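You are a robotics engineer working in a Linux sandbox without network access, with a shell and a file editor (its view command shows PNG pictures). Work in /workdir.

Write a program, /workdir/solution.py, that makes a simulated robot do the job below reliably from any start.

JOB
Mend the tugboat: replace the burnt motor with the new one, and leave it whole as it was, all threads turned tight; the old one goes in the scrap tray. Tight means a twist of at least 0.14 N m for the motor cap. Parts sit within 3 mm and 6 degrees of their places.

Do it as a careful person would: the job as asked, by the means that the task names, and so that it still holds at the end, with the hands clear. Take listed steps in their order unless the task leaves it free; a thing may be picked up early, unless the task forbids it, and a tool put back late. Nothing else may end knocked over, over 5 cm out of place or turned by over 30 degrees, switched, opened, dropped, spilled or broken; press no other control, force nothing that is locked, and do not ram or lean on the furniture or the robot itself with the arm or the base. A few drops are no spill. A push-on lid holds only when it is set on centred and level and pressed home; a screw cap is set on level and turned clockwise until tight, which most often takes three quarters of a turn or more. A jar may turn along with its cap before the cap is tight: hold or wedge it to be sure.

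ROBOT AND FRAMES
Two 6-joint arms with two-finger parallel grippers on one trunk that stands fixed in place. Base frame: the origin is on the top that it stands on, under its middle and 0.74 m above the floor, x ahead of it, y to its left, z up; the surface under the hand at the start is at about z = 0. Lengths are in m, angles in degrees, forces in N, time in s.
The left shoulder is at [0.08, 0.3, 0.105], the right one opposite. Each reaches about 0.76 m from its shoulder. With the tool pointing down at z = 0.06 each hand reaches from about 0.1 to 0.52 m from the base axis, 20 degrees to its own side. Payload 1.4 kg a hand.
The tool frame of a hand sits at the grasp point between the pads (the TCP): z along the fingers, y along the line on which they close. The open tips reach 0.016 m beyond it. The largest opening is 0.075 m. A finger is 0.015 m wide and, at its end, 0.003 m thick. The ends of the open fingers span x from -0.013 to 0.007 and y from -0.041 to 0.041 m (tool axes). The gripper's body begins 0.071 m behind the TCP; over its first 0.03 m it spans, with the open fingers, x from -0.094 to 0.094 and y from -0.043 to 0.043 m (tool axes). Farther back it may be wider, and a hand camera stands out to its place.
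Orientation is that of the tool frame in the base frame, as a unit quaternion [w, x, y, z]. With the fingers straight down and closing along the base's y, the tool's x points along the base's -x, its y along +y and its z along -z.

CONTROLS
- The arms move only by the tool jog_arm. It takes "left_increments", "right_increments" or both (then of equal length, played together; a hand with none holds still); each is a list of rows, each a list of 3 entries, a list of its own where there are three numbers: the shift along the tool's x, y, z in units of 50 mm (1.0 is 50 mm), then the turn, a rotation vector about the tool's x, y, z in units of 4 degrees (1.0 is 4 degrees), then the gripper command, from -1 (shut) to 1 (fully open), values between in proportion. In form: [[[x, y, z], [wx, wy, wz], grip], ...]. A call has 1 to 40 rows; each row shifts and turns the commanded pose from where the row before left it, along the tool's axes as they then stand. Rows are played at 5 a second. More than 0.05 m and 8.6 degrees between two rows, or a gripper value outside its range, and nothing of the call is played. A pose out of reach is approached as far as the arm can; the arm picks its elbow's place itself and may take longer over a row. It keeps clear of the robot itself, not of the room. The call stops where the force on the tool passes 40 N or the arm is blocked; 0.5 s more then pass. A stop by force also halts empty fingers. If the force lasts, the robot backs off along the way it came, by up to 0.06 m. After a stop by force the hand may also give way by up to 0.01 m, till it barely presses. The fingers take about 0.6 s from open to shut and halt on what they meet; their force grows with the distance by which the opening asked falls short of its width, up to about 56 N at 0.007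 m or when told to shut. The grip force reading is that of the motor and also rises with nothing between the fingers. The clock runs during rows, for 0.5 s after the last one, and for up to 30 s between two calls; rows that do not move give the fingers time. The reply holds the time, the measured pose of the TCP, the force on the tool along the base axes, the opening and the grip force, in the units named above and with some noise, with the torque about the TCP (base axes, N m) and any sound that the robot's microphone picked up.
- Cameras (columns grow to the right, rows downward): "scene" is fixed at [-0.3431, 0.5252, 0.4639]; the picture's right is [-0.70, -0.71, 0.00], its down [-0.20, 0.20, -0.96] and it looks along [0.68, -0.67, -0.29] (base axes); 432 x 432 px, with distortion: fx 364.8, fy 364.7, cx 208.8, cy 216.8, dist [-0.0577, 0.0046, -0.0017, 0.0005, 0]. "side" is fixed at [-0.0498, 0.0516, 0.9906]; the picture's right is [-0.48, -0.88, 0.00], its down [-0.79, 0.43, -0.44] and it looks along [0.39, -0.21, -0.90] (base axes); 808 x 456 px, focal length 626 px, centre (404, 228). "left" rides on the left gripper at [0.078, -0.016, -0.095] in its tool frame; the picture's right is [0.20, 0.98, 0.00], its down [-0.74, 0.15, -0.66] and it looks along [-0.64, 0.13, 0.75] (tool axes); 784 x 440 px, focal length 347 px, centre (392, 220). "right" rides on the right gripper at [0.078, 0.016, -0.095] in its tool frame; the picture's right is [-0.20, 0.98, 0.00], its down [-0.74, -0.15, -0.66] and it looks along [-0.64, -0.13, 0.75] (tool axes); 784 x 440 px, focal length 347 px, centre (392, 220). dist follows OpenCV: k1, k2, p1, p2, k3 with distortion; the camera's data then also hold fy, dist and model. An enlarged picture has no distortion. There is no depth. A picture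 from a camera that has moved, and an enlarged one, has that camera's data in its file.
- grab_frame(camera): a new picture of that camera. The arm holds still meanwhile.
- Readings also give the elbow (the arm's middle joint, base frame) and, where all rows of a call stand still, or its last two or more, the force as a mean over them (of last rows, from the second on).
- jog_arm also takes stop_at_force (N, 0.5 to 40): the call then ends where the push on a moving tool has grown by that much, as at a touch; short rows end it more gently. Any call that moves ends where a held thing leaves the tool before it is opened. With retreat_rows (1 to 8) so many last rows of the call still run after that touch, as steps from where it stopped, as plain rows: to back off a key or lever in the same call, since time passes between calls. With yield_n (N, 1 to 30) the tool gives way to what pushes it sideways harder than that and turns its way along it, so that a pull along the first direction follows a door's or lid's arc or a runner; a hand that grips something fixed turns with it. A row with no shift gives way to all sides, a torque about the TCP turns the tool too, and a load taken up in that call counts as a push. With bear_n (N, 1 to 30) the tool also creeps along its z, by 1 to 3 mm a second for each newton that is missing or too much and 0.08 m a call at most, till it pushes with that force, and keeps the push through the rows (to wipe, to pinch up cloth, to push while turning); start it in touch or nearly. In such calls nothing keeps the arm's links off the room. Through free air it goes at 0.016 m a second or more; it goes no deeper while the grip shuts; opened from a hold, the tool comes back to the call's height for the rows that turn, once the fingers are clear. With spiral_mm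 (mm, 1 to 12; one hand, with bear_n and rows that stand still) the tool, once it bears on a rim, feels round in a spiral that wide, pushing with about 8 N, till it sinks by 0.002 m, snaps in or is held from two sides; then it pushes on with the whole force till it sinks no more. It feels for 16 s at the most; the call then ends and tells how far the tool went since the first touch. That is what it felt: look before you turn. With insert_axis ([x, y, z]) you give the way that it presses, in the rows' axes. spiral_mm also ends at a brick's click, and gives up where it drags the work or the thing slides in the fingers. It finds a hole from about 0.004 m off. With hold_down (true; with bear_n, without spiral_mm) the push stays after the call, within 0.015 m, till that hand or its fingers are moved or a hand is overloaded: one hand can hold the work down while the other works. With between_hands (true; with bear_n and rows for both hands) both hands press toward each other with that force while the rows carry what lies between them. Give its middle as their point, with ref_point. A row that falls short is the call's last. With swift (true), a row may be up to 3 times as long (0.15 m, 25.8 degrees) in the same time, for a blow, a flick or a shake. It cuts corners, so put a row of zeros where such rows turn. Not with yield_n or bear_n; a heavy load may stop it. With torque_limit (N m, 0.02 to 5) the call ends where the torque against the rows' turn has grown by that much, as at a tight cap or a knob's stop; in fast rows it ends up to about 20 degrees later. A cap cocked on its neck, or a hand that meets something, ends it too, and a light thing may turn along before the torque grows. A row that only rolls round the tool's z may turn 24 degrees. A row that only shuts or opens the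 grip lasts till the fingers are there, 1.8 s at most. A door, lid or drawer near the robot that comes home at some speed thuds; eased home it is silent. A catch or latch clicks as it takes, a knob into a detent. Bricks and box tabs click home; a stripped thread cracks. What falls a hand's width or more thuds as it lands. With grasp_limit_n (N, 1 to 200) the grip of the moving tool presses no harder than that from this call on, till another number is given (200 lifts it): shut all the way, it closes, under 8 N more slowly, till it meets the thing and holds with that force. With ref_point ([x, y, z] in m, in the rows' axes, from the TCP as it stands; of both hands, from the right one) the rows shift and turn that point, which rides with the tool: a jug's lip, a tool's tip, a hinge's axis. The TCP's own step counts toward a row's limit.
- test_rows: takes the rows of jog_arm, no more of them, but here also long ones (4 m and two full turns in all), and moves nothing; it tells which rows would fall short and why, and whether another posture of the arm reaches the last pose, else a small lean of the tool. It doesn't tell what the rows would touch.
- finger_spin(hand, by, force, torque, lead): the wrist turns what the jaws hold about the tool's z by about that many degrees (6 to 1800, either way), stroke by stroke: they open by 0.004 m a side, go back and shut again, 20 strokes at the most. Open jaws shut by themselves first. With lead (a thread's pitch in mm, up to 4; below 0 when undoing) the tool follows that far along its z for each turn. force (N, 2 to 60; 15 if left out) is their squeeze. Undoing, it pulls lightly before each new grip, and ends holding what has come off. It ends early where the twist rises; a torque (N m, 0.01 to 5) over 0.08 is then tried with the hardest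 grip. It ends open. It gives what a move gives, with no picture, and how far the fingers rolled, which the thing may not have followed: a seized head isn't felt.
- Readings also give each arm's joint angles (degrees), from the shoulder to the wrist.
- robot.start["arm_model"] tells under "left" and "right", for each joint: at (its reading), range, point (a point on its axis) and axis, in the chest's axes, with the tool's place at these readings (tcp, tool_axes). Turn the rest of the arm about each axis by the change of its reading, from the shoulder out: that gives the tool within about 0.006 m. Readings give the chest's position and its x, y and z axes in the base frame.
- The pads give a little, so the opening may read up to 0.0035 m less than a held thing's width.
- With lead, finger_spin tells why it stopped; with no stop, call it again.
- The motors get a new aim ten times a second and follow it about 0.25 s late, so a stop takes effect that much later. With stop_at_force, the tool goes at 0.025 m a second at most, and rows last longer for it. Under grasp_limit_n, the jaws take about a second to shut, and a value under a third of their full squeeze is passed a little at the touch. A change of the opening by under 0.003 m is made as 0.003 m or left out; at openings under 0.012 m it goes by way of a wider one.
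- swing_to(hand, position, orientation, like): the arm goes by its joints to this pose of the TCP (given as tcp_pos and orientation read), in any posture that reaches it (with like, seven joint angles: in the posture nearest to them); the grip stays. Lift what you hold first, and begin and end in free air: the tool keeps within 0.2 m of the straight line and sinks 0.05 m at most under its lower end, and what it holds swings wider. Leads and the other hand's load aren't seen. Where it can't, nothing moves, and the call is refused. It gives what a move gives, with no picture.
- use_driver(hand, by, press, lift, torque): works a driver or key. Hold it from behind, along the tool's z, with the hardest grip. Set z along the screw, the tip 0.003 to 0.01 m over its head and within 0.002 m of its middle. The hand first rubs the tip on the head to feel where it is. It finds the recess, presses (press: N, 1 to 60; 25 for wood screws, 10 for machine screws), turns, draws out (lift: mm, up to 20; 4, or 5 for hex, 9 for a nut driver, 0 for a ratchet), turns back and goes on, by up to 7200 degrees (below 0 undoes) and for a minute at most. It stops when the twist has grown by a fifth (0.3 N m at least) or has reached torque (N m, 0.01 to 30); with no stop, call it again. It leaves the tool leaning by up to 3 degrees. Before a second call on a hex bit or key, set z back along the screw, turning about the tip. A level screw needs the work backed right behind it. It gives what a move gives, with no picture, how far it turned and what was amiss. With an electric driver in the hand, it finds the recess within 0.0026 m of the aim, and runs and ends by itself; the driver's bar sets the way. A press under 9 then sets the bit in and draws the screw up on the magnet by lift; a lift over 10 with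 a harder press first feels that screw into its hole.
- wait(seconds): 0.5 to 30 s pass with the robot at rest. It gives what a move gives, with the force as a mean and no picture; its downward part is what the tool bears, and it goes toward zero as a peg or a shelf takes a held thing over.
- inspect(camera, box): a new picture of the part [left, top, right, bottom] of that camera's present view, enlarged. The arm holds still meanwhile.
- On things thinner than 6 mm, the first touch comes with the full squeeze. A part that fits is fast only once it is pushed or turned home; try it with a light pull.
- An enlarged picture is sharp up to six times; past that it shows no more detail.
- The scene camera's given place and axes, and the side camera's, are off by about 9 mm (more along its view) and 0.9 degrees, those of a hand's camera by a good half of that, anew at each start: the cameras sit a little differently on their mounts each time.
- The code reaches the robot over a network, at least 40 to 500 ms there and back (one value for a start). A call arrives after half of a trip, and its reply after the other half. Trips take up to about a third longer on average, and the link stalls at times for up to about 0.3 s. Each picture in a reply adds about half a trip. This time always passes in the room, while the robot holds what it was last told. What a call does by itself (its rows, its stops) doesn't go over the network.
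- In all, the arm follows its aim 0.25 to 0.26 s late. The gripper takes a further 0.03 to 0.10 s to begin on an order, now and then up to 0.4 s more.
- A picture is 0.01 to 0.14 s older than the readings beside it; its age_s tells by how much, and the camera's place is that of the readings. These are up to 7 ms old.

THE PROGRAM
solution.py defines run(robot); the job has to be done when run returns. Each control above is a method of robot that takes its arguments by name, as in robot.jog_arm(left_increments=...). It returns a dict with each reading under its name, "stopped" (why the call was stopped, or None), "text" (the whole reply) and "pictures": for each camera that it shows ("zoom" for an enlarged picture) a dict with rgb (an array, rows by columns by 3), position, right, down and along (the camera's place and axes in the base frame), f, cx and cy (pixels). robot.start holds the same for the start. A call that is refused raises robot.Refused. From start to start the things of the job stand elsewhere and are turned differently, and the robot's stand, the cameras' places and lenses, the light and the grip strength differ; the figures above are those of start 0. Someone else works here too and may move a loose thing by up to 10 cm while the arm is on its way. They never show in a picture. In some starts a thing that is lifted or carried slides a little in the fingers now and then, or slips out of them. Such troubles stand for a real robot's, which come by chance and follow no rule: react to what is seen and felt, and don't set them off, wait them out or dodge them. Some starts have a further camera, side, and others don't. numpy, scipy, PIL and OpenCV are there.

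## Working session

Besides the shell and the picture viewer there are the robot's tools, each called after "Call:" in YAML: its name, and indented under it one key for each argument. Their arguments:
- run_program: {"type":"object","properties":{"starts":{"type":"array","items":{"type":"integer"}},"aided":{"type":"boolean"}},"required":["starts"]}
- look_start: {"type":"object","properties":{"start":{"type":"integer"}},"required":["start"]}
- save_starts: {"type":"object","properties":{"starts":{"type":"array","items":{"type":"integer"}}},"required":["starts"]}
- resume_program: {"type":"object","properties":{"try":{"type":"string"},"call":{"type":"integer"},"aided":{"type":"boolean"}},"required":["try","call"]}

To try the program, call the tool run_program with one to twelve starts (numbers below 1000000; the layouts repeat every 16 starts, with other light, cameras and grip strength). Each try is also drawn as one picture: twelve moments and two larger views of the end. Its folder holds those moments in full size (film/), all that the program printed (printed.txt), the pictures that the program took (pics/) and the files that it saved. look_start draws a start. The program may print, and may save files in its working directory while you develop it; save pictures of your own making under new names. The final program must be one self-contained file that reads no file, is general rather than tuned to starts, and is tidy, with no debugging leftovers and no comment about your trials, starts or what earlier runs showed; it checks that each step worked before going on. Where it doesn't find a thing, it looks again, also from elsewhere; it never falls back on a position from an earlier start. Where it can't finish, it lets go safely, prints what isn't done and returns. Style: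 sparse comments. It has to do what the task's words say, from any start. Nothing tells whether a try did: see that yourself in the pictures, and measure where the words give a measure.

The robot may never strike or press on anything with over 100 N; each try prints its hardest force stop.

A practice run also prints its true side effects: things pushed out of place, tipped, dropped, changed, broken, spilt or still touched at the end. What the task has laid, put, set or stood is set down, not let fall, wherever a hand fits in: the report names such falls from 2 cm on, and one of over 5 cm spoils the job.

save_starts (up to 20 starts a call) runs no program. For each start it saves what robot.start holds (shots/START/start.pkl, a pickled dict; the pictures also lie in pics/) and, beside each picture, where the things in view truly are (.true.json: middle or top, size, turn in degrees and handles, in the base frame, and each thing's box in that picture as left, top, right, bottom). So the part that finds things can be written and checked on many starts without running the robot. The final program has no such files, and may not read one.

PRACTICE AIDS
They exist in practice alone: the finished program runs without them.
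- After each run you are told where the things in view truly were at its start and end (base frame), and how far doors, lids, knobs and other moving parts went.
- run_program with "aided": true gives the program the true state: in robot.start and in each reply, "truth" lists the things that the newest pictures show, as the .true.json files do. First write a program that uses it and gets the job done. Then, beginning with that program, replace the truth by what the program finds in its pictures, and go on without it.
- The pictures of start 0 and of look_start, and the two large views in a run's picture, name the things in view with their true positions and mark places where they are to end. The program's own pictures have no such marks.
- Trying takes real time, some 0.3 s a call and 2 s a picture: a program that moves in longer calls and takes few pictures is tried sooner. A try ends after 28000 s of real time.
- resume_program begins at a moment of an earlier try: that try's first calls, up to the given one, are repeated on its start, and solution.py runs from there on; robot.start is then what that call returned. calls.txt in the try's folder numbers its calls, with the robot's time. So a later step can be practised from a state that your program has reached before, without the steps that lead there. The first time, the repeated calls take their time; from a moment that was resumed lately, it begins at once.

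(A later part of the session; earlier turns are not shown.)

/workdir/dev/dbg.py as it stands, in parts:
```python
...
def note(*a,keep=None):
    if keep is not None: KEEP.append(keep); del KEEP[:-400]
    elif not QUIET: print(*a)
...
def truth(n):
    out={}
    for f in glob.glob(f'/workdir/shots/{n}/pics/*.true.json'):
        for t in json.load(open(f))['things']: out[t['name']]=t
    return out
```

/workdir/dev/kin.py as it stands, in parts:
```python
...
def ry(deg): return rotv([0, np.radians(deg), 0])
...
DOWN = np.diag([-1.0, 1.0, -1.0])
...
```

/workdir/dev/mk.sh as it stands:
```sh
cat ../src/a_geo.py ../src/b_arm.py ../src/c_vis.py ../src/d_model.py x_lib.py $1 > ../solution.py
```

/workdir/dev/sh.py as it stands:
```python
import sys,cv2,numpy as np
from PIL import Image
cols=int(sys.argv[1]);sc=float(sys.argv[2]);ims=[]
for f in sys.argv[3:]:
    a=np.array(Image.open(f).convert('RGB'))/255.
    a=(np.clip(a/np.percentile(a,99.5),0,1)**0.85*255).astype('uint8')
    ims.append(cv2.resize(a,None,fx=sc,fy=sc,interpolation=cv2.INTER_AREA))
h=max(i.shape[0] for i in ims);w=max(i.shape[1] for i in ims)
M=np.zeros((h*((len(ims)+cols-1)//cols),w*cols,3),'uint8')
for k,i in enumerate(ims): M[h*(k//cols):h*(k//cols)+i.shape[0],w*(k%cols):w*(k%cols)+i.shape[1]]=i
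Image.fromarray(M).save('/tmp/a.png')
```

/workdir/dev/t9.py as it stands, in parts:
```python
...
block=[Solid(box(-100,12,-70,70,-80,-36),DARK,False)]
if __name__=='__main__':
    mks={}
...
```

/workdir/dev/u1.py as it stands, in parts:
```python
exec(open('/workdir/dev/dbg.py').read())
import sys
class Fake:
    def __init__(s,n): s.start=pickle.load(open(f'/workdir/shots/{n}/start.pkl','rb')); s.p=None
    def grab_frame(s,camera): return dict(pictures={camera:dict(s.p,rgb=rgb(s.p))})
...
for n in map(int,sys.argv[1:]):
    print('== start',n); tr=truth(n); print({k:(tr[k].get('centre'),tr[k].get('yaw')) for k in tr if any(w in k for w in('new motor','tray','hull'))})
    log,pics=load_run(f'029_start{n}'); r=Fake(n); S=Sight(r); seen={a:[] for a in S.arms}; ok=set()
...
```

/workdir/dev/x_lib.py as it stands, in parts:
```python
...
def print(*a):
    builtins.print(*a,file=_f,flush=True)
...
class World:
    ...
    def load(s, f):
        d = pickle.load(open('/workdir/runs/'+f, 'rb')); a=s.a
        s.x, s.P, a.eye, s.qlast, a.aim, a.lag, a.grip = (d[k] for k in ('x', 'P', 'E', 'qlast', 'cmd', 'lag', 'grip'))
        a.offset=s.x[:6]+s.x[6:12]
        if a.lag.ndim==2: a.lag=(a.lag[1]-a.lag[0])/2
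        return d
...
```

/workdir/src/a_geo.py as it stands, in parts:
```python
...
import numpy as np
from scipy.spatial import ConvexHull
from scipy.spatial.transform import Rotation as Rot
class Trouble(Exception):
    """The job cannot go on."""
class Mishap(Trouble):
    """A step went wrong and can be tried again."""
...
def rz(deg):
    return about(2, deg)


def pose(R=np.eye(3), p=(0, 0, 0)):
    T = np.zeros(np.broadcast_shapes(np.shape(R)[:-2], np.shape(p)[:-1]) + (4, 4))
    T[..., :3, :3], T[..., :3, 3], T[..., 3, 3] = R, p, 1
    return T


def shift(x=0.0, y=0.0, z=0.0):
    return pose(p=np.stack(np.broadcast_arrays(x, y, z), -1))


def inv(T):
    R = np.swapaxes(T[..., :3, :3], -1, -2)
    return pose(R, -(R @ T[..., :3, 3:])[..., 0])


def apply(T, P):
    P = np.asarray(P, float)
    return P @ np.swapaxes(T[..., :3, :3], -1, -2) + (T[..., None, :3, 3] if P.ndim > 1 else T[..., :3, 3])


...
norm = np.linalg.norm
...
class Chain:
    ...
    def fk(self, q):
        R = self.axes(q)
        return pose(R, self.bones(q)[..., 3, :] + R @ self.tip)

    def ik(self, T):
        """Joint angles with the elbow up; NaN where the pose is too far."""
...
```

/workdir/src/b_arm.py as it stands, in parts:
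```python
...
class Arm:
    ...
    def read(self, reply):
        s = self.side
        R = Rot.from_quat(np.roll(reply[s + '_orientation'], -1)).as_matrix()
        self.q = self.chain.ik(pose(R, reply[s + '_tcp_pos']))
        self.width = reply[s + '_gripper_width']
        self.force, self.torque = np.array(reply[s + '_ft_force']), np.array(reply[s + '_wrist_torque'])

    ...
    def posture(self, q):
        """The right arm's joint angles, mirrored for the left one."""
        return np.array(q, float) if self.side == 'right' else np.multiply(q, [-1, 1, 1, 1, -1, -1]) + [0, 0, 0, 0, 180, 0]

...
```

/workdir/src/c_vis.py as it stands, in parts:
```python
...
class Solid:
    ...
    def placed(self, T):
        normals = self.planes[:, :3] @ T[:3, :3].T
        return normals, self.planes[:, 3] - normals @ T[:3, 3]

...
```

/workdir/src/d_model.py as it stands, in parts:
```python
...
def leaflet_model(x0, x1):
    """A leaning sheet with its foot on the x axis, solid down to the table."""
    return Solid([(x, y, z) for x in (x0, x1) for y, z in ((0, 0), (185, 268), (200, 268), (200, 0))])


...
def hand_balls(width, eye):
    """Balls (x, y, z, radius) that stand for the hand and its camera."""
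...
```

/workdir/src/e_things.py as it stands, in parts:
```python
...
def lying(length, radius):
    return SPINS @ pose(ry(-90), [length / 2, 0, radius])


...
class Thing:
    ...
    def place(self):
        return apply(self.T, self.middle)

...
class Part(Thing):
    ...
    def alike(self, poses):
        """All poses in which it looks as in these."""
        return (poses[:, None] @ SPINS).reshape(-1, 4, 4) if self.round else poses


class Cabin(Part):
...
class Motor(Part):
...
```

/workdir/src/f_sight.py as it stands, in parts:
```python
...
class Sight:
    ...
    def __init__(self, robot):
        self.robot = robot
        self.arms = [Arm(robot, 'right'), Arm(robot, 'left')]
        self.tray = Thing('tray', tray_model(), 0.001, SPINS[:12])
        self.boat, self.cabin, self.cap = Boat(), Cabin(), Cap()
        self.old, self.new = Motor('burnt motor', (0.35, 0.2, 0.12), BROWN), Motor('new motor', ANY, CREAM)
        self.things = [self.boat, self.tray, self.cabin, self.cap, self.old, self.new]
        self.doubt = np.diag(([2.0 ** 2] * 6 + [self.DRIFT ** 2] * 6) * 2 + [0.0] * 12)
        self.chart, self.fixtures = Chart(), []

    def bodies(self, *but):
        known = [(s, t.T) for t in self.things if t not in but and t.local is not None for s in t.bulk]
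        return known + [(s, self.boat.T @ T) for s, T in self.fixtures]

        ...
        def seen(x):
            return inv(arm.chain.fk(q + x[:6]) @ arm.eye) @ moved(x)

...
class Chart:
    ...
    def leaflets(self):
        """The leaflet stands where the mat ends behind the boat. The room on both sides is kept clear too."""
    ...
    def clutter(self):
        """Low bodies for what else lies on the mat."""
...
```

View /tmp/a.png

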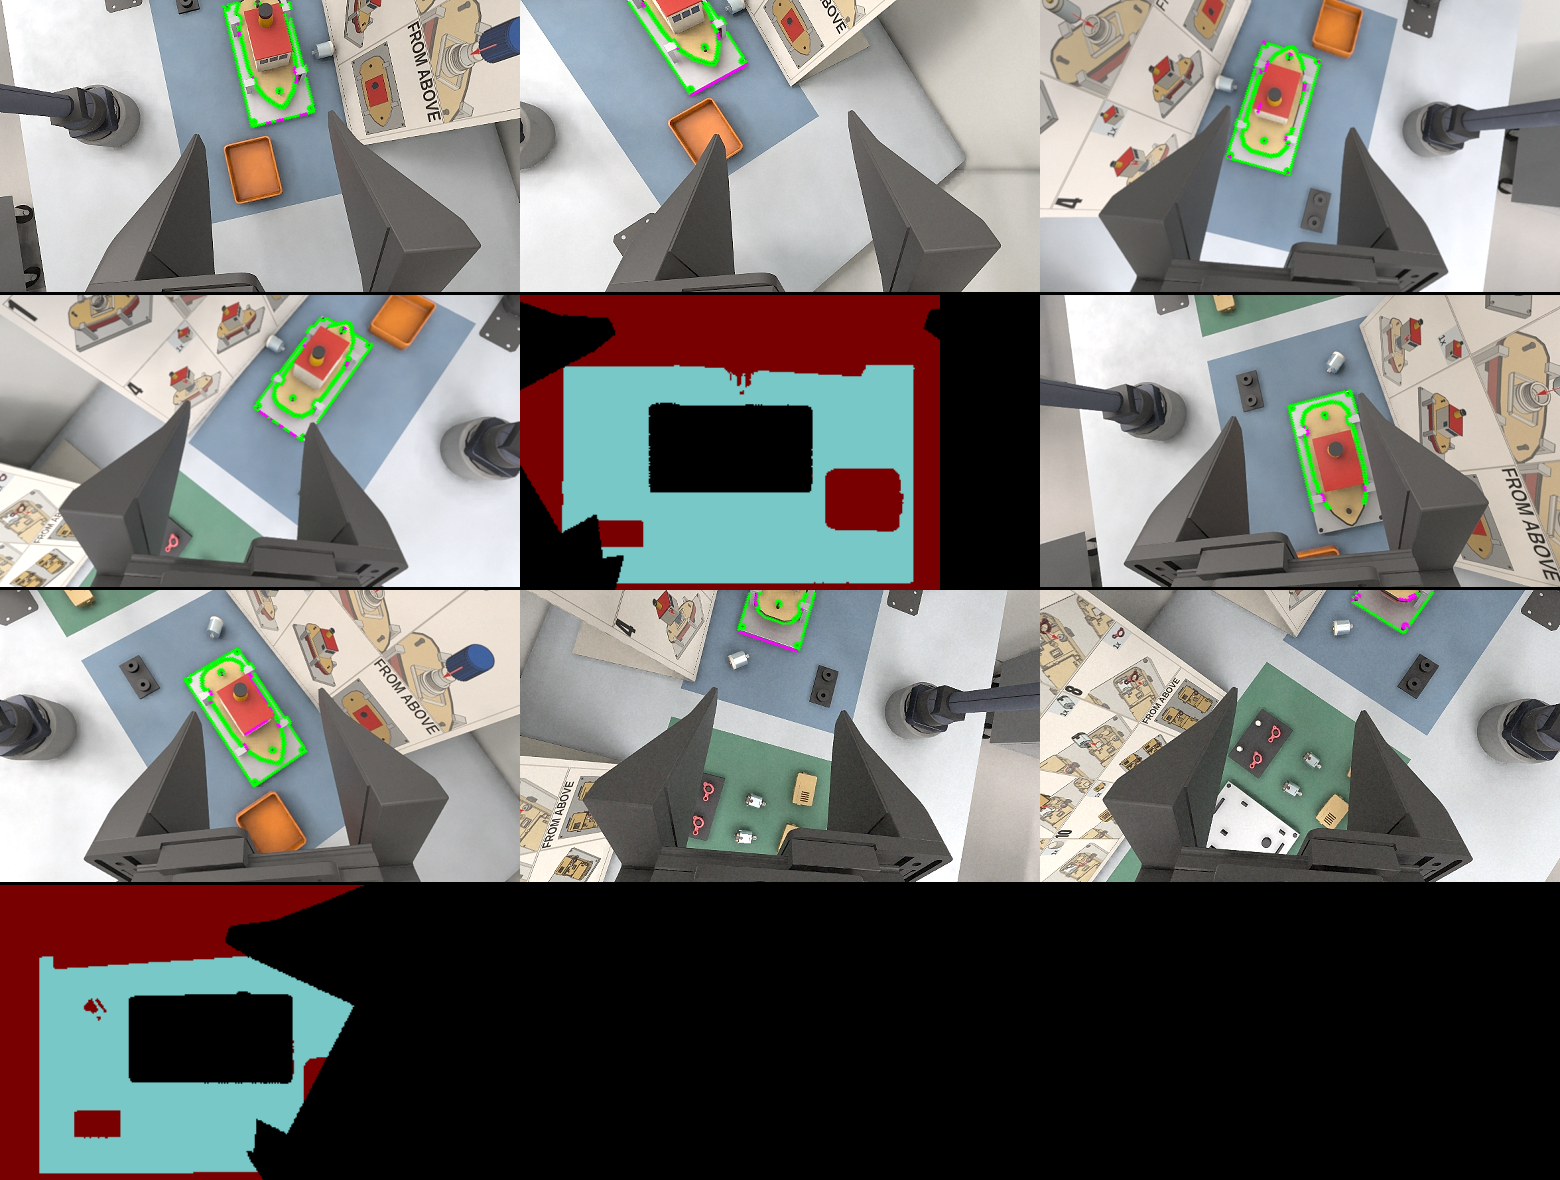

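```bash
cd /workdir; cat > src/g_plan.py <<'E'


# Planning

def off_segment(P, a, b):
    d = np.subtract(b, a)
    along = np.clip(((P - a) * d).sum(-1, keepdims=True) / (d * d).sum(-1, keepdims=True), 0, 1)
    return norm(P - a - along * d, axis=-1)


def joint_line(a, b):
    """Joint angles from a to b, one for each row."""
    return np.linspace(a, b, int(np.max(abs(b - a) / [3, 3, 4, 6, 7, 8])) + 2)[1:]


class Planner(Sight):
    """Chooses arms, grasps, places and ways that keep clear of everything known."""
    FOLDS = np.array([[-30, 105, 82], [-25, 95, 50]])

    def __init__(self, robot):
        super().__init__(robot)
        self.busy = None

    def gaps(self, arm, q, width, *but):
        """Room round each ball of the hand and each corner of its load, in each posture."""
        balls = hand_balls(width, arm.eye)
        balls[:, 3] += 0.0005 + 0.03 * norm(balls[:, :3], axis=1)
        if arm.load and arm.load not in but:
            balls = np.r_[balls, np.pad(apply(arm.load.local, arm.load.corners), ((0, 0), (0, 1)))]
        bones = arm.chain.bones(q)[:, :, None]
        P = np.concatenate([apply(arm.fk(q), balls[:, :3]), bones[:, 2]], 1)
        other = self.arms[arm is self.arms[0]]
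        limbs = [other.chain.base, *other.chain.bones(other.q), other.T[:3, 3]]
        rods = TRUNK + [(a, b, 0.06) for a, b in zip(limbs, limbs[1:])]
        rods += [(arm.chain.base, bones[:, 0], 0.045), (bones[:, 0], bones[:, 1], 0.04)]
        room = P[..., 2]
        for a, b, radius in rods:
            room = np.minimum(room, off_segment(P, a, b) - radius)
        for solid, T in self.bodies(arm.load, *but):
            normals, offsets = solid.placed(T)
            room = np.minimum(room, np.max([P @ n + d for n, d in zip(normals, offsets)], 0))
        return room - np.r_[balls[:, 3], 0.05]

    def costs(self, arm, part, poses, grasps, rise=None):
        """How awkward each grasp is for each pose of a part; infinite where it cannot be done."""
        G = poses[:, None] @ grasps
        cost, ok = np.full(G.shape[:2], np.inf), abs(G[..., 2, 1]) < 0.12
        q = arm.ik(shift(z=np.array([0, rise or part.rise]))[:, None] @ G[ok])
        room = arm.chain.room(q).min(0)
        ok[ok], q, room = room > 2.5, q[:, room > 2.5], room[room > 2.5]
        gaps = np.minimum(*[self.gaps(arm, at, part.opening, part) for at in q])
        awkward = 6 / room + np.maximum(55 - q[0, :, 2], 0) / 25 + (1 + G[ok][:, 2, 2])
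        cost[ok] = np.where(gaps.min(-1) > 0, awkward + 0.25 * np.exp(-gaps / 0.007).sum(-1), np.inf)
        return cost

    def ease(self, arm, part, poses):
        """Like costs, for the best of the poses that look alike."""
        cost = self.costs(arm, part, part.alike(poses), part.grasps)
        return cost.reshape(len(poses), -1, len(part.grasps)).min(1)

    def spots(self, part, rests, count):
        """Resting poses on bare mat, away from the well and the other things, the best first."""
        places = apply(self.boat.T, self.chart.spots(0.012 + norm(part.corners[:, :2], axis=1).max()))
        worth = np.zeros(len(places))
        for thing in self.things:
            if thing is not part and thing.local is not None and thing.on is None:
                away = norm(places[:, :2] - thing.place[:2], axis=1)
                worth += np.minimum(away, 0.16 if thing in (self.boat, self.new) else 0.12)
                worth[(away < thing.radius + part.radius + 0.015) & (thing is not self.boat)] = -1
        chosen = []
        for i in np.argsort(-worth):
            if worth[i] > 0 and len(chosen) < count and all(norm(places[i] - places[j]) > 0.04 for j in chosen):
                chosen.append(i)
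        poses = (pose(p=places[chosen] * [1, 1, 0])[:, None] @ rests).reshape(-1, 4, 4)
        return poses, np.repeat(25 * (worth.max(initial=0) - worth[chosen]), len(rests))

    def choose(self, part, targets, extra):
        """The arm and tool pose that take a part to one of the targets most easily. If none can,
        the part first goes to a place from which another grasp can; that place is then the target."""
        arms = [arm for arm in self.arms if arm.sighted]
        here = part.alike(part.T[None])
        take = np.array([self.costs(arm, part, here, part.grasps) + 0.7 * (arm is not self.busy) for arm in arms])
        give = np.array([(self.ease(arm, part, targets) + extra[:, None]).min(0, initial=np.inf) for arm in arms])
        total = take + give[:, None]
        if total.min() > 14:
            stops, detour = self.spots(part, part.rests, 10)
            ease = np.array([self.ease(arm, part, stops) for arm in arms])
            detour = detour + (ease + give[:, None]).min((0, 2)) + 3 * (stops[:, 2, 2] > 0.5)
            relay = take + (ease + detour[:, None]).min(1, initial=np.inf)[:, None]
            if relay.min() < total.min():
                total, targets, extra = relay, stops, detour
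        if total.min() == np.inf:
            raise Mishap(f'no grasp was found for the {part.name}')
        a, spin, grasp = np.unravel_index(total.argmin(), total.shape)
        note('choose', part.name, arms[a].side, spin, grasp, round(total.min(), 1), round(take[a, spin, grasp], 1), len(targets))
        return arms[a], here[spin] @ part.grasps[grasp], targets, extra

    def target(self, arm, targets, extra):
        """The pose, among the targets, in which the held part is set down most easily."""
        part = arm.load
        poses, grasp = part.alike(targets), inv(part.local)
        cost = self.costs(arm, part, poses, grasp[None])[:, 0] + np.repeat(extra, len(poses) // len(targets))
        cost += np.nan_to_num(abs(arm.ik(poses @ grasp) - arm.q).max(-1)) / 150
        note('target', part.name, round(cost.min(), 1), poses[cost.argmin(), :3, 3] * 1e3)
        return poses[cost.argmin()] if cost.min() < np.inf else None

    def stroke(self):
        """The arm, grasp and run of angles that turn the cap most easily."""
        angles, best = np.arange(0, 720, 5), (np.inf,)
        for arm in [arm for arm in self.arms if arm.sighted]:
            cost = self.costs(arm, self.cap, self.boat.T @ pose(rz(angles[:72])) @ Cap.seat, self.cap.grasps, 0.016)
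            for grasp, column in zip(self.cap.grasps, np.tile(cost.T, 2)):
                for n in range(5, 41):
                    means = np.lib.stride_tricks.sliding_window_view(column, n).mean(1)
                    i = means.argmin()
                    total = means[i] + 120 / n + 0.7 * (arm is not self.busy)
                    if total < best[0]:
                        best = total, arm, grasp, angles[i:i + n]
        if best[0] == np.inf:
            raise Trouble('the cap is out of reach')
        note('stroke', round(best[0], 1), best[1].side, np.degrees(np.arcsin(-best[2][0, 2])).round(), best[3][[0, -1]])
        return best[1:]

    def route(self, arm, goal):
        """Joint angles that lead to the goal, by way of raised or folded postures where need be."""
        nodes = [arm.q, goal]
        for q in nodes[:2] + [(arm.q + goal) / 2]:
            nodes += [q + np.r_[0, k * (fold - q[1:4]), 0, 0] for fold in self.FOLDS for k in (0.3, 0.6, 1)]
            nodes += [up for up in arm.ik(shift(z=[0.03, 0.07]) @ arm.fk(q)) if arm.chain.room(up) > 2]
        floor = min(self.gaps(arm, np.array(nodes[:2]), arm.width).min() - 0.002, 0.004)
        ways, weighed, order = {0: (0.0, [])}, set(), itertools.count()
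        queue = [(0.0, 0, 0, None, 0.0)]
        while queue:
            _, _, i, parent, cost = heapq.heappop(queue)
            if i in weighed:
                continue
            if parent is not None and cost is None:
                line = joint_line(nodes[parent], nodes[i])
                gaps = self.gaps(arm, line, arm.width).min(-1)
                if gaps.min() > floor:
                    cost = ways[parent][0] + 2 + (1 + 12 * np.maximum(1 - gaps / 0.03, 0) ** 2).sum()
                    heapq.heappush(queue, (cost + len(joint_line(nodes[i], goal)), next(order), i, parent, cost))
                continue
            if parent is not None:
                ways[i] = cost, ways[parent][1] + list(joint_line(nodes[parent], nodes[i]))
            if i == 1:
                return ways[1][1]
            weighed.add(i)
            for j, node in enumerate(nodes):
                hope = cost + 2 + len(joint_line(nodes[i], node)) + len(joint_line(node, goal))
                heapq.heappush(queue, (hope, next(order), j, i, None))
        raise Mishap('no clear way was found')
E
python3 - <<'E'
s=open('/workdir/src/g_plan.py').read()
i=s.index("        ways, weighed")
s=s[:i]+'''        cost = np.zeros((len(nodes),) * 2)
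        for i, j in zip(*np.triu_indices(len(nodes), 1)):
            gaps = self.gaps(arm, joint_line(nodes[i], nodes[j]), arm.width).min(-1)
            cost[i, j] = (gaps.min() > floor) * (2 + (1 + 12 * np.maximum(1 - gaps / 0.03, 0) ** 2).sum())
            if j == 1 and gaps.min() > 0.025:
                break
        towards, i, path = shortest_path(cost, directed=False, indices=1, return_predecessors=True)[1], 0, []
        if towards[0] < 0:
            raise Mishap('no clear way was found')
        while i != 1:
            path, i = path + list(joint_line(nodes[i], nodes[towards[i]])), towards[i]
        return path
'''
open('/workdir/src/g_plan.py','w').write(s)
s=open('/workdir/src/a_geo.py').read()
s=s.replace("from scipy.spatial import","from scipy.sparse.csgraph import shortest_path\nfrom scipy.spatial import",1)
open('/workdir/src/a_geo.py','w').write(s)
E
cat > dev/u2.py <<'E'
exec(open('/workdir/dev/dbg.py').read())
import sys
class Fake:
    def __init__(s,n): s.start=pickle.load(open(f'/workdir/shots/{n}/start.pkl','rb'))
PARK=[-10,-45,120,81,48,100]
def setup(n):
    tr=truth(n); S=Planner(Fake(n))
    for a in S.arms: a.q=a.posture(PARK); a.sighted=True
    c=tr[[k for k in tr if 'cap' in k or 'burnt' in k or 'cabin' in k][0]]
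    b=tr['cabin'] if 'cabin' in tr else c
    yaw=tr['scrap tray']['yaw']; yaw=-45 if n%16==2 else -90
    L={0:(.297,-.16),1:(.297,-.11),2:(.217,.132),3:(.397,.09),4:(.397,-.01),5:(.347,.04),6:(.297,-.01),7:(.297,.04),8:(.247,.04),9:(.347,.04),10:(.347,.04),11:(.397,-.01),12:(.397,.09),13:(.397,.09),14:(.297,-.11),15:(.397,.09)}
    B=pose(rz(yaw),[*L[n%16],0]); S.boat.put(B)
    for p in(S.cabin,S.cap,S.old): p.put(B@p.seat,S.boat)
    t=tr['scrap tray']; S.tray.put(pose(rz(t['yaw']),[*t['centre'][:2],0]))
    m=tr['new motor']
    if m['centre'][2]<0.015: S.new.put(pose(rz(MY.get(n%16,m['yaw'])),[*m['centre'][:2],0])@lying(.0352,.012)[0])
    else: S.new.put(shift(*m['centre'][:2],0))
    ch=S.chart; ch.seen[:]=True; ch.bare[:]=(abs(ch.x)<.25)&(ch.y>-.195)&(ch.y<.112)
    ch.bare&=~((abs(ch.x+.16)<.033)&(abs(ch.y+.12)<.018)); hid=(abs(ch.x)<.117)&(abs(ch.y)<.061)
    for th,h in((S.tray,(.055,.045)),(S.new,(.022,.022))):
        P=apply(inv(pose(th.T[:3,:3] if th is S.tray else np.eye(3),th.place))@B,ch.points); hid|=(abs(P[...,0])<h[0])&(abs(P[...,1])<h[1])
    ch.bare&=~hid; ch.seen&=~hid
    global QUIET; q=QUIET; QUIET=True; S.fixtures=ch.leaflets()+ch.clutter(); QUIET=q
    return S
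MY={7:180}
def move(S,part,targets,extra,on=None):
    for k in range(3):
        t=time.time(); arm,G,tg,ex=S.choose(part,targets,extra); t1=time.time()-t
        if S.busy not in(None,arm): S.busy.q=S.busy.posture(PARK)
        S.busy=arm; arm.width=part.opening; t=time.time()
        up=shift(z=part.rise); p1=S.route(arm,arm.ik(up@G)); g1=S.gaps(arm,np.array(p1),arm.width).min()
        arm.q=arm.ik(G); part.put(part.T,arm); arm.load=part; arm.width=part.width; q0=arm.q; arm.q=arm.ik(up@G)
        T=S.target(arm,tg,ex); G2=T@inv(part.local); p2=S.route(arm,arm.ik(up@G2)); g2=S.gaps(arm,np.array(p2),arm.width).min()
        arm.load=None; part.put(T,on if tg is targets else None); arm.q=arm.ik(up@G2)
        print('    ',q0.round(),arm.ik(G2).round(),'rows',len(p1),len(p2),'gaps',round(g1*1e3),round(g2*1e3),'t',round(t1,1),round(time.time()-t,1))
        if tg is targets: return
if __name__=='__main__':
  for n in map(int,sys.argv[1:]):
    print('== start',n); S=setup(n); z=np.zeros(1); B=S.boat.T
    try:
        move(S,S.cabin,*S.spots(S.cabin,SPINS,10)); S.stroke(); move(S,S.cap,*S.spots(S.cap,UPRIGHT,10))
        move(S,S.old,(S.tray.T@shift(z=.004))[None],z); move(S,S.new,(B@Motor.seat)[None],z,S.boat)
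        move(S,S.cap,(B@Cap.seat)[None],z,S.boat); move(S,S.cabin,(B@Cabin.seat)[None],z,S.boat)
    except Trouble as e: print('TROUBLE',e)
E
python3 -c "
exec(open('/workdir/dev/dbg.py').read())
for n in (0,1,7,10,13,14): print(n,truth(n)['new motor'])
"; python3 dev/u2.py 1 4 7
```

```text
0 {'name': 'new motor', 'centre': [0.337, 0.005, 0.012], 'size': [0.024, 0.024, 0.035], 'yaw': -49.0, 'tilt': 90, 'foot_top_z': [-0.002, 0.026]}
1 {'name': 'new motor', 'centre': [0.138, -0.001, 0.012], 'size': [0.024, 0.024, 0.035], 'yaw': -52.0, 'tilt': 90, 'foot_top_z': [-0.005, 0.028]}
7 {'name': 'new motor', 'centre': [0.391, 0.028, 0.012], 'size': [0.024, 0.024, 0.035], 'yaw': 91.0, 'tilt': 90, 'foot_top_z': [-0.005, 0.028]}
10 {'name': 'new motor', 'centre': [0.355, 0.186, 0.012], 'size': [0.024, 0.024, 0.035], 'yaw': 174.0, 'tilt': 90, 'foot_top_z': [-0.002, 0.026]}
13 {'name': 'new motor', 'centre': [0.301, 0.113, 0.012], 'size': [0.024, 0.024, 0.035], 'yaw': 92.0, 'tilt': 90, 'foot_top_z': [-0.002, 0.026]}
14 {'name': 'new motor', 'centre': [0.211, -0.148, 0.012], 'size': [0.024, 0.024, 0.035], 'yaw': 101.0, 'tilt': 90, 'foot_top_z': [-0.005, 0.028]}
== start 1
choose cabin right 0 6 1.5 1.2 168
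target cabin 0.5 [ 337. -290.    0.]
     [ 35.   1. 112.  55.  74. -53.] [ -0.  -5. 129.  38.  80. -29.] rows 20 12 gaps 25 25 t 0.5 1.5
stroke 3.6 right -10.0 [ 30 225]
choose cap right 9 0 1.3 0.6 10
target cap 1.0 [321.  94.   0.]
     [ 38.  -1. 116.  45.  88.  -6.] [57. 38. 77. 45. 94. 11.] rows 15 16 gaps 11 25 t 0.6 1.9
choose burnt motor right 9 2 1.1 0.8 1
target burnt motor 0.6 [ 194. -107.    4.]
     [ 39.   3. 110.  52.  88.  -6.] [ 55. -10. 132.  44.  96.  22.] rows 12 10 gaps 18 24 t 0.1 1.3
choose new motor left 0 6 4.0 2.1 1
target new motor 2.4 [ 297.  -110.    45.4]
     [-87. -14. 150.   4.  66. -26.] [-41.  48.  65.  71. 135. -84.] rows 34 28 gaps 17 14 t 0.0 1.4
choose cap left 4 0 1.6 0.7 1
target cap 1.2 [ 297. -110.   56.]
     [-39.   9. 119.  32.  87.  -8.] [-60.  37.  66.  57.  90.   0.] rows 19 17 gaps 12 10 t 0.0 1.3
TROUBLE no grasp was found for the cabin
== start 4
choose cabin left 0 0 1.8 1.6 120
target cabin 0.6 [437. 178.   0.]
     [-40.  36.  67.  64. 105.  48.] [-17.  20. 101.  40.  94.  12.] rows 28 13 gaps 22 20 t 0.2 1.4
stroke 4.4 left -20.0 [325 490]
choose cap left 3 0 1.4 0.6 10
target cap 1.0 [245. -78.   0.]
     [-43.  33.  73.  55.  91.   2.] [-63.  27.  94.  41.  99.  26.] rows 13 13 gaps 11 22 t 0.4 1.7
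choose burnt motor left 4 0 1.7 0.9 1
target burnt motor 1.0 [ 327. -195.    4.]
     [-46.  12. 109.  14.  79. -11.] [-56.  40.  77.  23. 113.  25.] rows 10 12 gaps 18 11 t 0.1 1.8
choose new motor left 0 2 1.3 0.4 1
target new motor 1.5 [397.  -10.   45.4]
     [-41. -32. 146.  55.  80. -40.] [-43.  39.  61.  65.  91.   2.] rows 24 25 gaps 18 14 t 0.1 2.0
choose cap left 4 0 1.4 0.8 1
target cap 0.8 [397. -10.  56.]
     [-63.  27.  95.  39.  94.  11.] [-43.  33.  73.  55.  91.   2.] rows 14 13 gaps 12 10 t 0.1 1.9
choose cabin left 0 0 1.2 0.3 1
target cabin 1.1 [397. -10.  44.]
     [-17.  20. 101.  40.  94.  12.] [-40.  36.  67.  64. 105.  48.] rows 13 13 gaps 19 20 t 0.0 1.9
== start 7
choose cabin left 0 0 1.5 1.2 120
target cabin 0.5 [337. 228.   0.]
     [-45.  11. 102.  53. 104.  43.] [-13.  -3. 128.  36.  96.  16.] rows 19 12 gaps 23 20 t 0.3 1.7
stroke 3.6 left -10.0 [305 500]
choose cap left 3 0 1.3 0.6 10
target cap 0.9 [145. -12.   0.]
     [-48.   9. 105.  46.  89.  -3.] [-74.   7. 121.  33.  95.  15.] rows 14 10 gaps 11 18 t 0.5 1.8
choose burnt motor right 11 2 1.9 1.6 1
target burnt motor 0.7 [ 227. -145.    4.]
     [ 55.  28.  79.  60.  85. -19.] [ 43. -11. 133.  45.  97.  27.] rows 25 16 gaps 18 19 t 0.1 1.7
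TROUBLE no grasp was found for the new motor
```

```bash
cd /workdir; python3 -c "
exec(open('/workdir/dev/dbg.py').read())
for k,t in truth(7).items(): print(t)
" | cut -c1-250; python3 dev/sh.py 2 1 shots/7/pics/000_side.png shots/23/pics/000_side.png shots/7/pics/000_scene.png shots/23/pics/000_scene.png
```

```text
{'name': 'new motor', 'centre': [0.391, 0.028, 0.012], 'size': [0.024, 0.024, 0.035], 'yaw': 91.0, 'tilt': 90, 'foot_top_z': [-0.005, 0.028]}
{'name': 'boat cabin', 'centre': [0.297, 0.04, 0.08], 'size': [0.074, 0.054, 0.072], 'yaw': -90.0, 'tilt': 0, 'foot_top_z': [0.044, 0.116]}
{'name': 'scrap tray', 'centre': [0.227, -0.145, 0.011], 'size': [0.1, 0.08, 0.022], 'yaw': -90.0, 'tilt': 0, 'foot_top_z': [0.0, 0.022]}
{'name': 'push pin', 'centre': [0.357, 0.485, 0.017], 'size': [0.008, 0.008, 0.013], 'yaw': -90.0, 'tilt': 0, 'foot_top_z': [0.01, 0.023], 'box': [714, 126, 739, 145]}
{'name': 'drive link', 'centre': [0.324, 0.486, 0.017], 'size': [0.028, 0.019, 0.003], 'yaw': -90.0, 'tilt': 0, 'foot_top_z': [0.015, 0.018], 'box': [743, 60, 784, 92]}
{'name': 'link stand', 'centre': [0.337, 0.458, 0.009], 'size': [0.104, 0.068, 0.018], 'yaw': -90.0, 'tilt': 0, 'foot_top_z': [0.0, 0.018], 'box': [584, 0, 784, 155]}
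{'name': 'drive motor', 'centre': [0.244, 0.49, 0.008], 'size': [0.02, 0.037, 0.015], 'yaw': -84.0, 'tilt': 0, 'foot_top_z': [0.0, 0.015]}
{'name': 'leaflet', 'centre': [0.531, 0.63, 0.133], 'size': [0.42, 0.193, 0.265], 'yaw': -90.0, 'tilt': 0, 'foot_top_z': [0.0, 0.265], 'box': [507, 192, 784, 440]}
{'name': 'motor stand', 'centre': [0.177, 0.2, 0.006], 'size': [0.072, 0.04, 0.012], 'yaw': -90.0, 'tilt': 0, 'foot_top_z': [0.0, 0.012]}
{'name': 'drive cover', 'centre': [0.167, 0.48, 0.006], 'size': [0.056, 0.037, 0.012], 'yaw': -94.0, 'tilt': 0, 'foot_top_z': [0.0, 0.013]}
```

View /tmp/a.png

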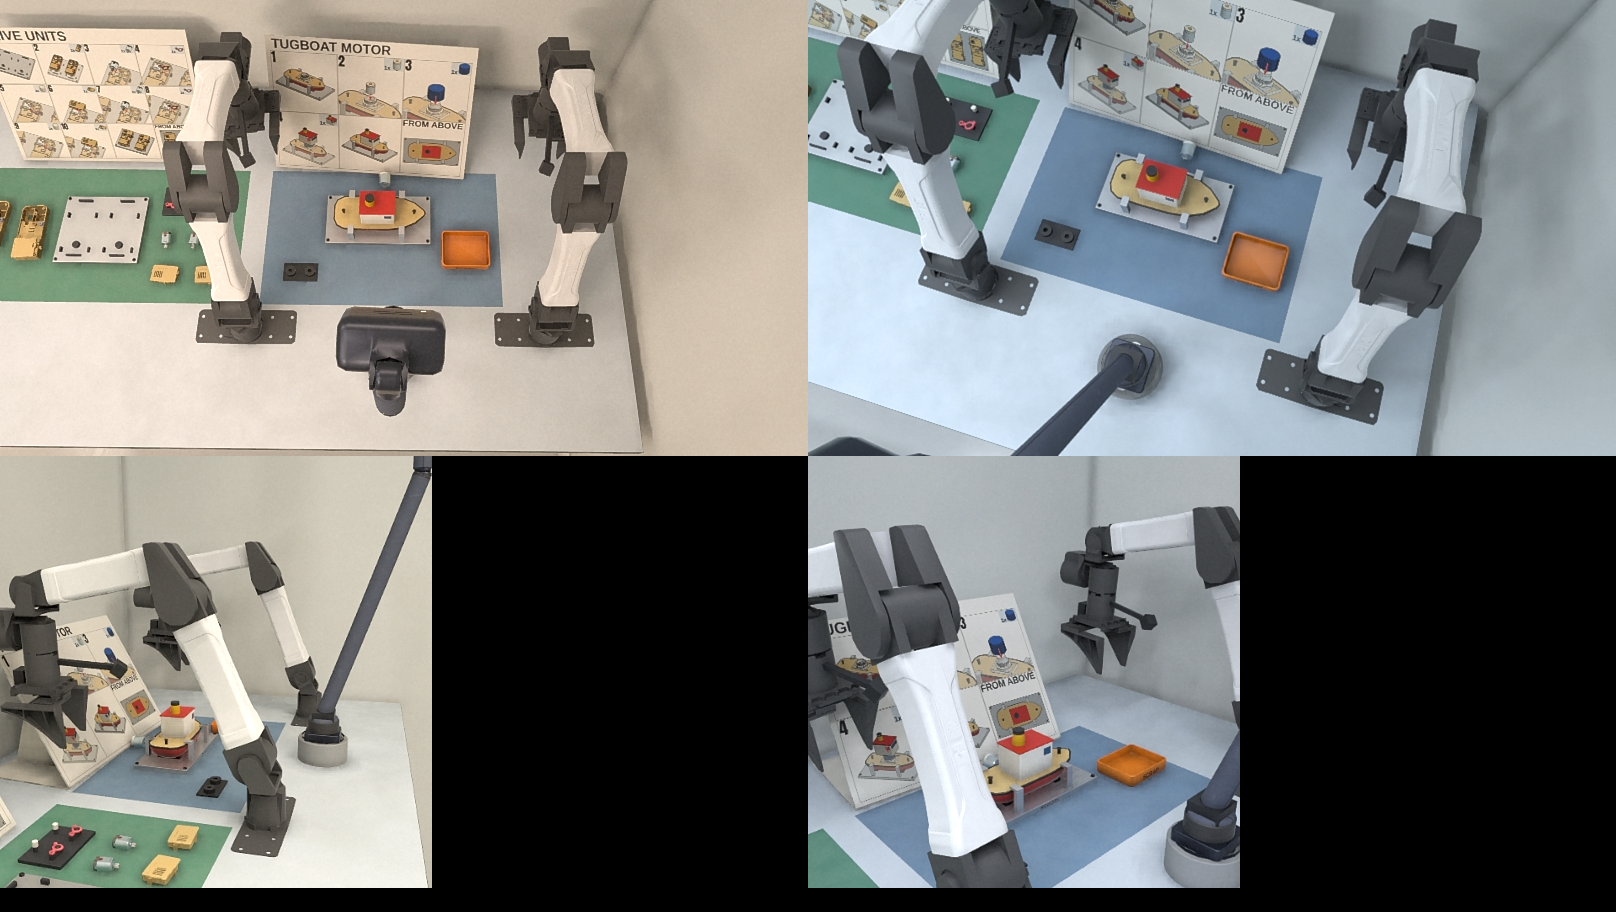

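```bash
cd /workdir; python3 - <<'E'
exec(open('/workdir/dev/dbg.py').read())
p=pickle.load(open('shots/7/start.pkl','rb'))['pictures']['side']
def at(u,v,z):
    d=np.array(p['right'])*(u-p['cx'])/p['f']+np.array(p['down'])*(v-p['cy'])/p['f']+p['along']; c=np.array(p['position']); return c+d*(z-c[2])/d[2]
for z in(0.25,0.265): print(at(277,167,0)*1e3,at(464,178,0)*1e3,at(265,35,z)*1e3,at(478,48,z)*1e3)
print(truth(7).keys())
for n in range(16):
    for f in glob.glob(f'shots/{n}/pics/*.true.json'):
        for t in json.load(open(f))['things']:
            if 'leaflet' in t['name'] and 'side' in f: print(n,t['centre'],t['size'],t['yaw'])
E
```

```text
[432.98 286.86   0.  ] [ 408.05 -136.53    0.  ] [595.72 278.81 250.  ] [ 566.52 -147.18  250.  ]
[432.98 286.86   0.  ] [ 408.05 -136.53    0.  ] [582.9  274.52 265.  ] [ 554.14 -145.07  265.  ]
dict_keys(['new motor', 'boat cabin', 'scrap tray', 'push pin', 'drive link', 'link stand', 'drive motor', 'leaflet', 'motor stand', 'drive cover'])
0 [0.507, -0.14, 0.133] [0.42, 0.193, 0.265] -86.0
0 [0.531, 0.43, 0.133] [0.42, 0.193, 0.265] -90.0
1 [0.531, 0.48, 0.133] [0.42, 0.193, 0.265] -90.0
1 [0.516, -0.015, 0.133] [0.42, 0.193, 0.265] -92.0
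2 [0.394, 0.236, 0.133] [0.42, 0.193, 0.265] -57.0
3 [0.599, 0.0, 0.133] [0.42, 0.193, 0.265] -92.0
3 [0.631, 0.68, 0.133] [0.42, 0.193, 0.265] -90.0
4 [0.611, 0.058, 0.133] [0.42, 0.193, 0.265] -88.0
4 [0.631, 0.58, 0.133] [0.42, 0.193, 0.265] -90.0
5 [0.536, 0.119, 0.133] [0.42, 0.193, 0.265] -81.0
5 [0.581, 0.63, 0.133] [0.42, 0.193, 0.265] -90.0
6 [0.482, -0.136, 0.133] [0.42, 0.193, 0.265] -100.0
6 [0.531, 0.58, 0.133] [0.42, 0.193, 0.265] -90.0
7 [0.508, 0.057, 0.133] [0.42, 0.193, 0.265] -94.0
7 [0.531, 0.63, 0.133] [0.42, 0.193, 0.265] -90.0
8 [0.485, -0.01, 0.133] [0.42, 0.193, 0.265] -87.0
8 [0.481, 0.63, 0.133] [0.42, 0.193, 0.265] -90.0
9 [0.554, 0.078, 0.133] [0.42, 0.193, 0.265] -90.0
9 [0.581, 0.63, 0.133] [0.42, 0.193, 0.265] -90.0
10 [0.53, 0.133, 0.133] [0.42, 0.193, 0.265] -90.0
10 [0.581, 0.63, 0.133] [0.42, 0.193, 0.265] -90.0
11 [0.602, -0.085, 0.133] [0.42, 0.193, 0.265] -91.0
11 [0.631, 0.58, 0.133] [0.42, 0.193, 0.265] -90.0
12 [0.596, 0.045, 0.133] [0.42, 0.193, 0.265] -95.0
12 [0.631, 0.68, 0.133] [0.42, 0.193, 0.265] -90.0
13 [0.607, 0.167, 0.133] [0.42, 0.193, 0.265] -94.0
13 [0.631, 0.68, 0.133] [0.42, 0.193, 0.265] -90.0
14 [0.511, -0.12, 0.133] [0.42, 0.193, 0.265] -88.0
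14 [0.531, 0.48, 0.133] [0.42, 0.193, 0.265] -90.0
15 [0.615, -0.048, 0.133] [0.42, 0.193, 0.265] -91.0
15 [0.631, 0.68, 0.133] [0.42, 0.193, 0.265] -90.0
```

```bash
cd /workdir; python3 - <<'E'
s=open('src/d_model.py').read()
s=s.replace("((0, 0), (185, 268), (200, 268), (200, 0))","((0, 0), (152, 267), (195, 267), (195, 0))")
open('src/d_model.py','w').write(s)
s=open('src/g_plan.py').read()
s=s.replace("""        limbs = [other.chain.base, *other.chain.bones(other.q), other.T[:3, 3]]
""","""        idle = other.posture(self.PARK) if other is self.busy else other.q
        limbs = [other.chain.base, *other.chain.bones(idle), other.fk(idle)[:3, 3]]
""")
s=s.replace("""    FOLDS = np.array([[-30, 105, 82], [-25, 95, 50]])
""","""    FOLDS = np.array([[-30, 105, 82], [-25, 95, 50]])
    PARK = [-10, -45, 120, 81, 48, 100]
""")
open('src/g_plan.py','w').write(s)
s=open('dev/u2.py').read()
s=s.replace("MY.get(n%16,m['yaw'])","m['yaw']+FLIP").replace("MY={7:180}","FLIP=float(os.environ.get('FLIP',90))")
s=s.replace("(ch.y<.112)","(ch.y<.118)&(apply(inv(LF)@B,ch.points)[...,1]<-.0965)")
s=s.replace("    ch=S.chart;","""    lf=min((t for f in glob.glob(f'/workdir/shots/{n}/pics/*.true.json') for t in json.load(open(f))['things'] if t['name']=='leaflet'),key=lambda t:norm(np.array(t['centre'])-B[:3,3])); LF=pose(rz(lf['yaw']),[*lf['centre'][:2],0])
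    ch=S.chart;""")
open('dev/u2.py','w').write(s)
E
cat > /tmp/t.py <<'E'
__name__='x'
exec(open('/workdir/dev/u2.py').read())
S=setup(7); S.cabin.local=None; S.cap.local=None; S.old.local=None
M=S.new.T
print(M[:3,2],apply(inv(S.boat.T),S.new.place),S.fixtures[0][1][:3,3])
for a in S.arms:
  for name,base in (('side',lambda l,f:M@pose(rz(90*0))@shift(z=.021)@pose(ry(90))@pose(rz(f)@ry(l)@DOWN)@shift(-.0015,0,-.011)),('ends',lambda l,f:M@shift(z=.0176)@pose(ry(90))@pose(rz(90+f)@ry(l)@DOWN)@shift(-.0015,0,-.011))):
    for f in(0,180):
        out=[]
        for l in range(-45,50,5):
            G=base(l,f); q=a.ik(np.array([G,shift(z=.033)@G])); r=a.chain.room(q).min()
            if r>2.5: out.append((l,round(S.gaps(a,q,.04 if name=='side' else .048,S.new).min()*1e3,1)))
        print(a.side,name,f,out)
E
python3 /tmp/t.py
```

```text
[1.   0.02 0.  ] [0.01 0.09 0.01] [0.01 0.11 0.  ]
right side 0 []
right side 180 [(-45, -21.6), (-40, -24.1), (-35, -16.0), (-30, -12.2), (-25, -10.6), (-20, -11.5), (-15, -21.3), (-10, -31.0), (-5, -40.3)]
right ends 0 []
right ends 180 [(-45, -11.8), (-40, -9.7), (-35, -7.7), (-30, -6.4), (-25, -6.6), (-20, -6.9), (-15, -7.2), (-10, -7.6), (-5, -8.0)]
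left side 0 []
left side 180 [(-45, -19.8), (-40, -22.1), (-35, -17.0), (-30, -7.2), (-25, -1.9), (-20, -11.5), (-15, -21.3), (-10, -31.0), (-5, -40.3), (0, -49.4)]
left ends 0 [(-45, -6.3), (-40, -6.1), (-35, -6.2), (-30, -6.5), (-25, -6.8), (-20, -7.1), (-15, -7.4), (-10, -7.7), (-5, -8.0), (0, -8.5), (5, -8.2)]
left ends 180 []
```

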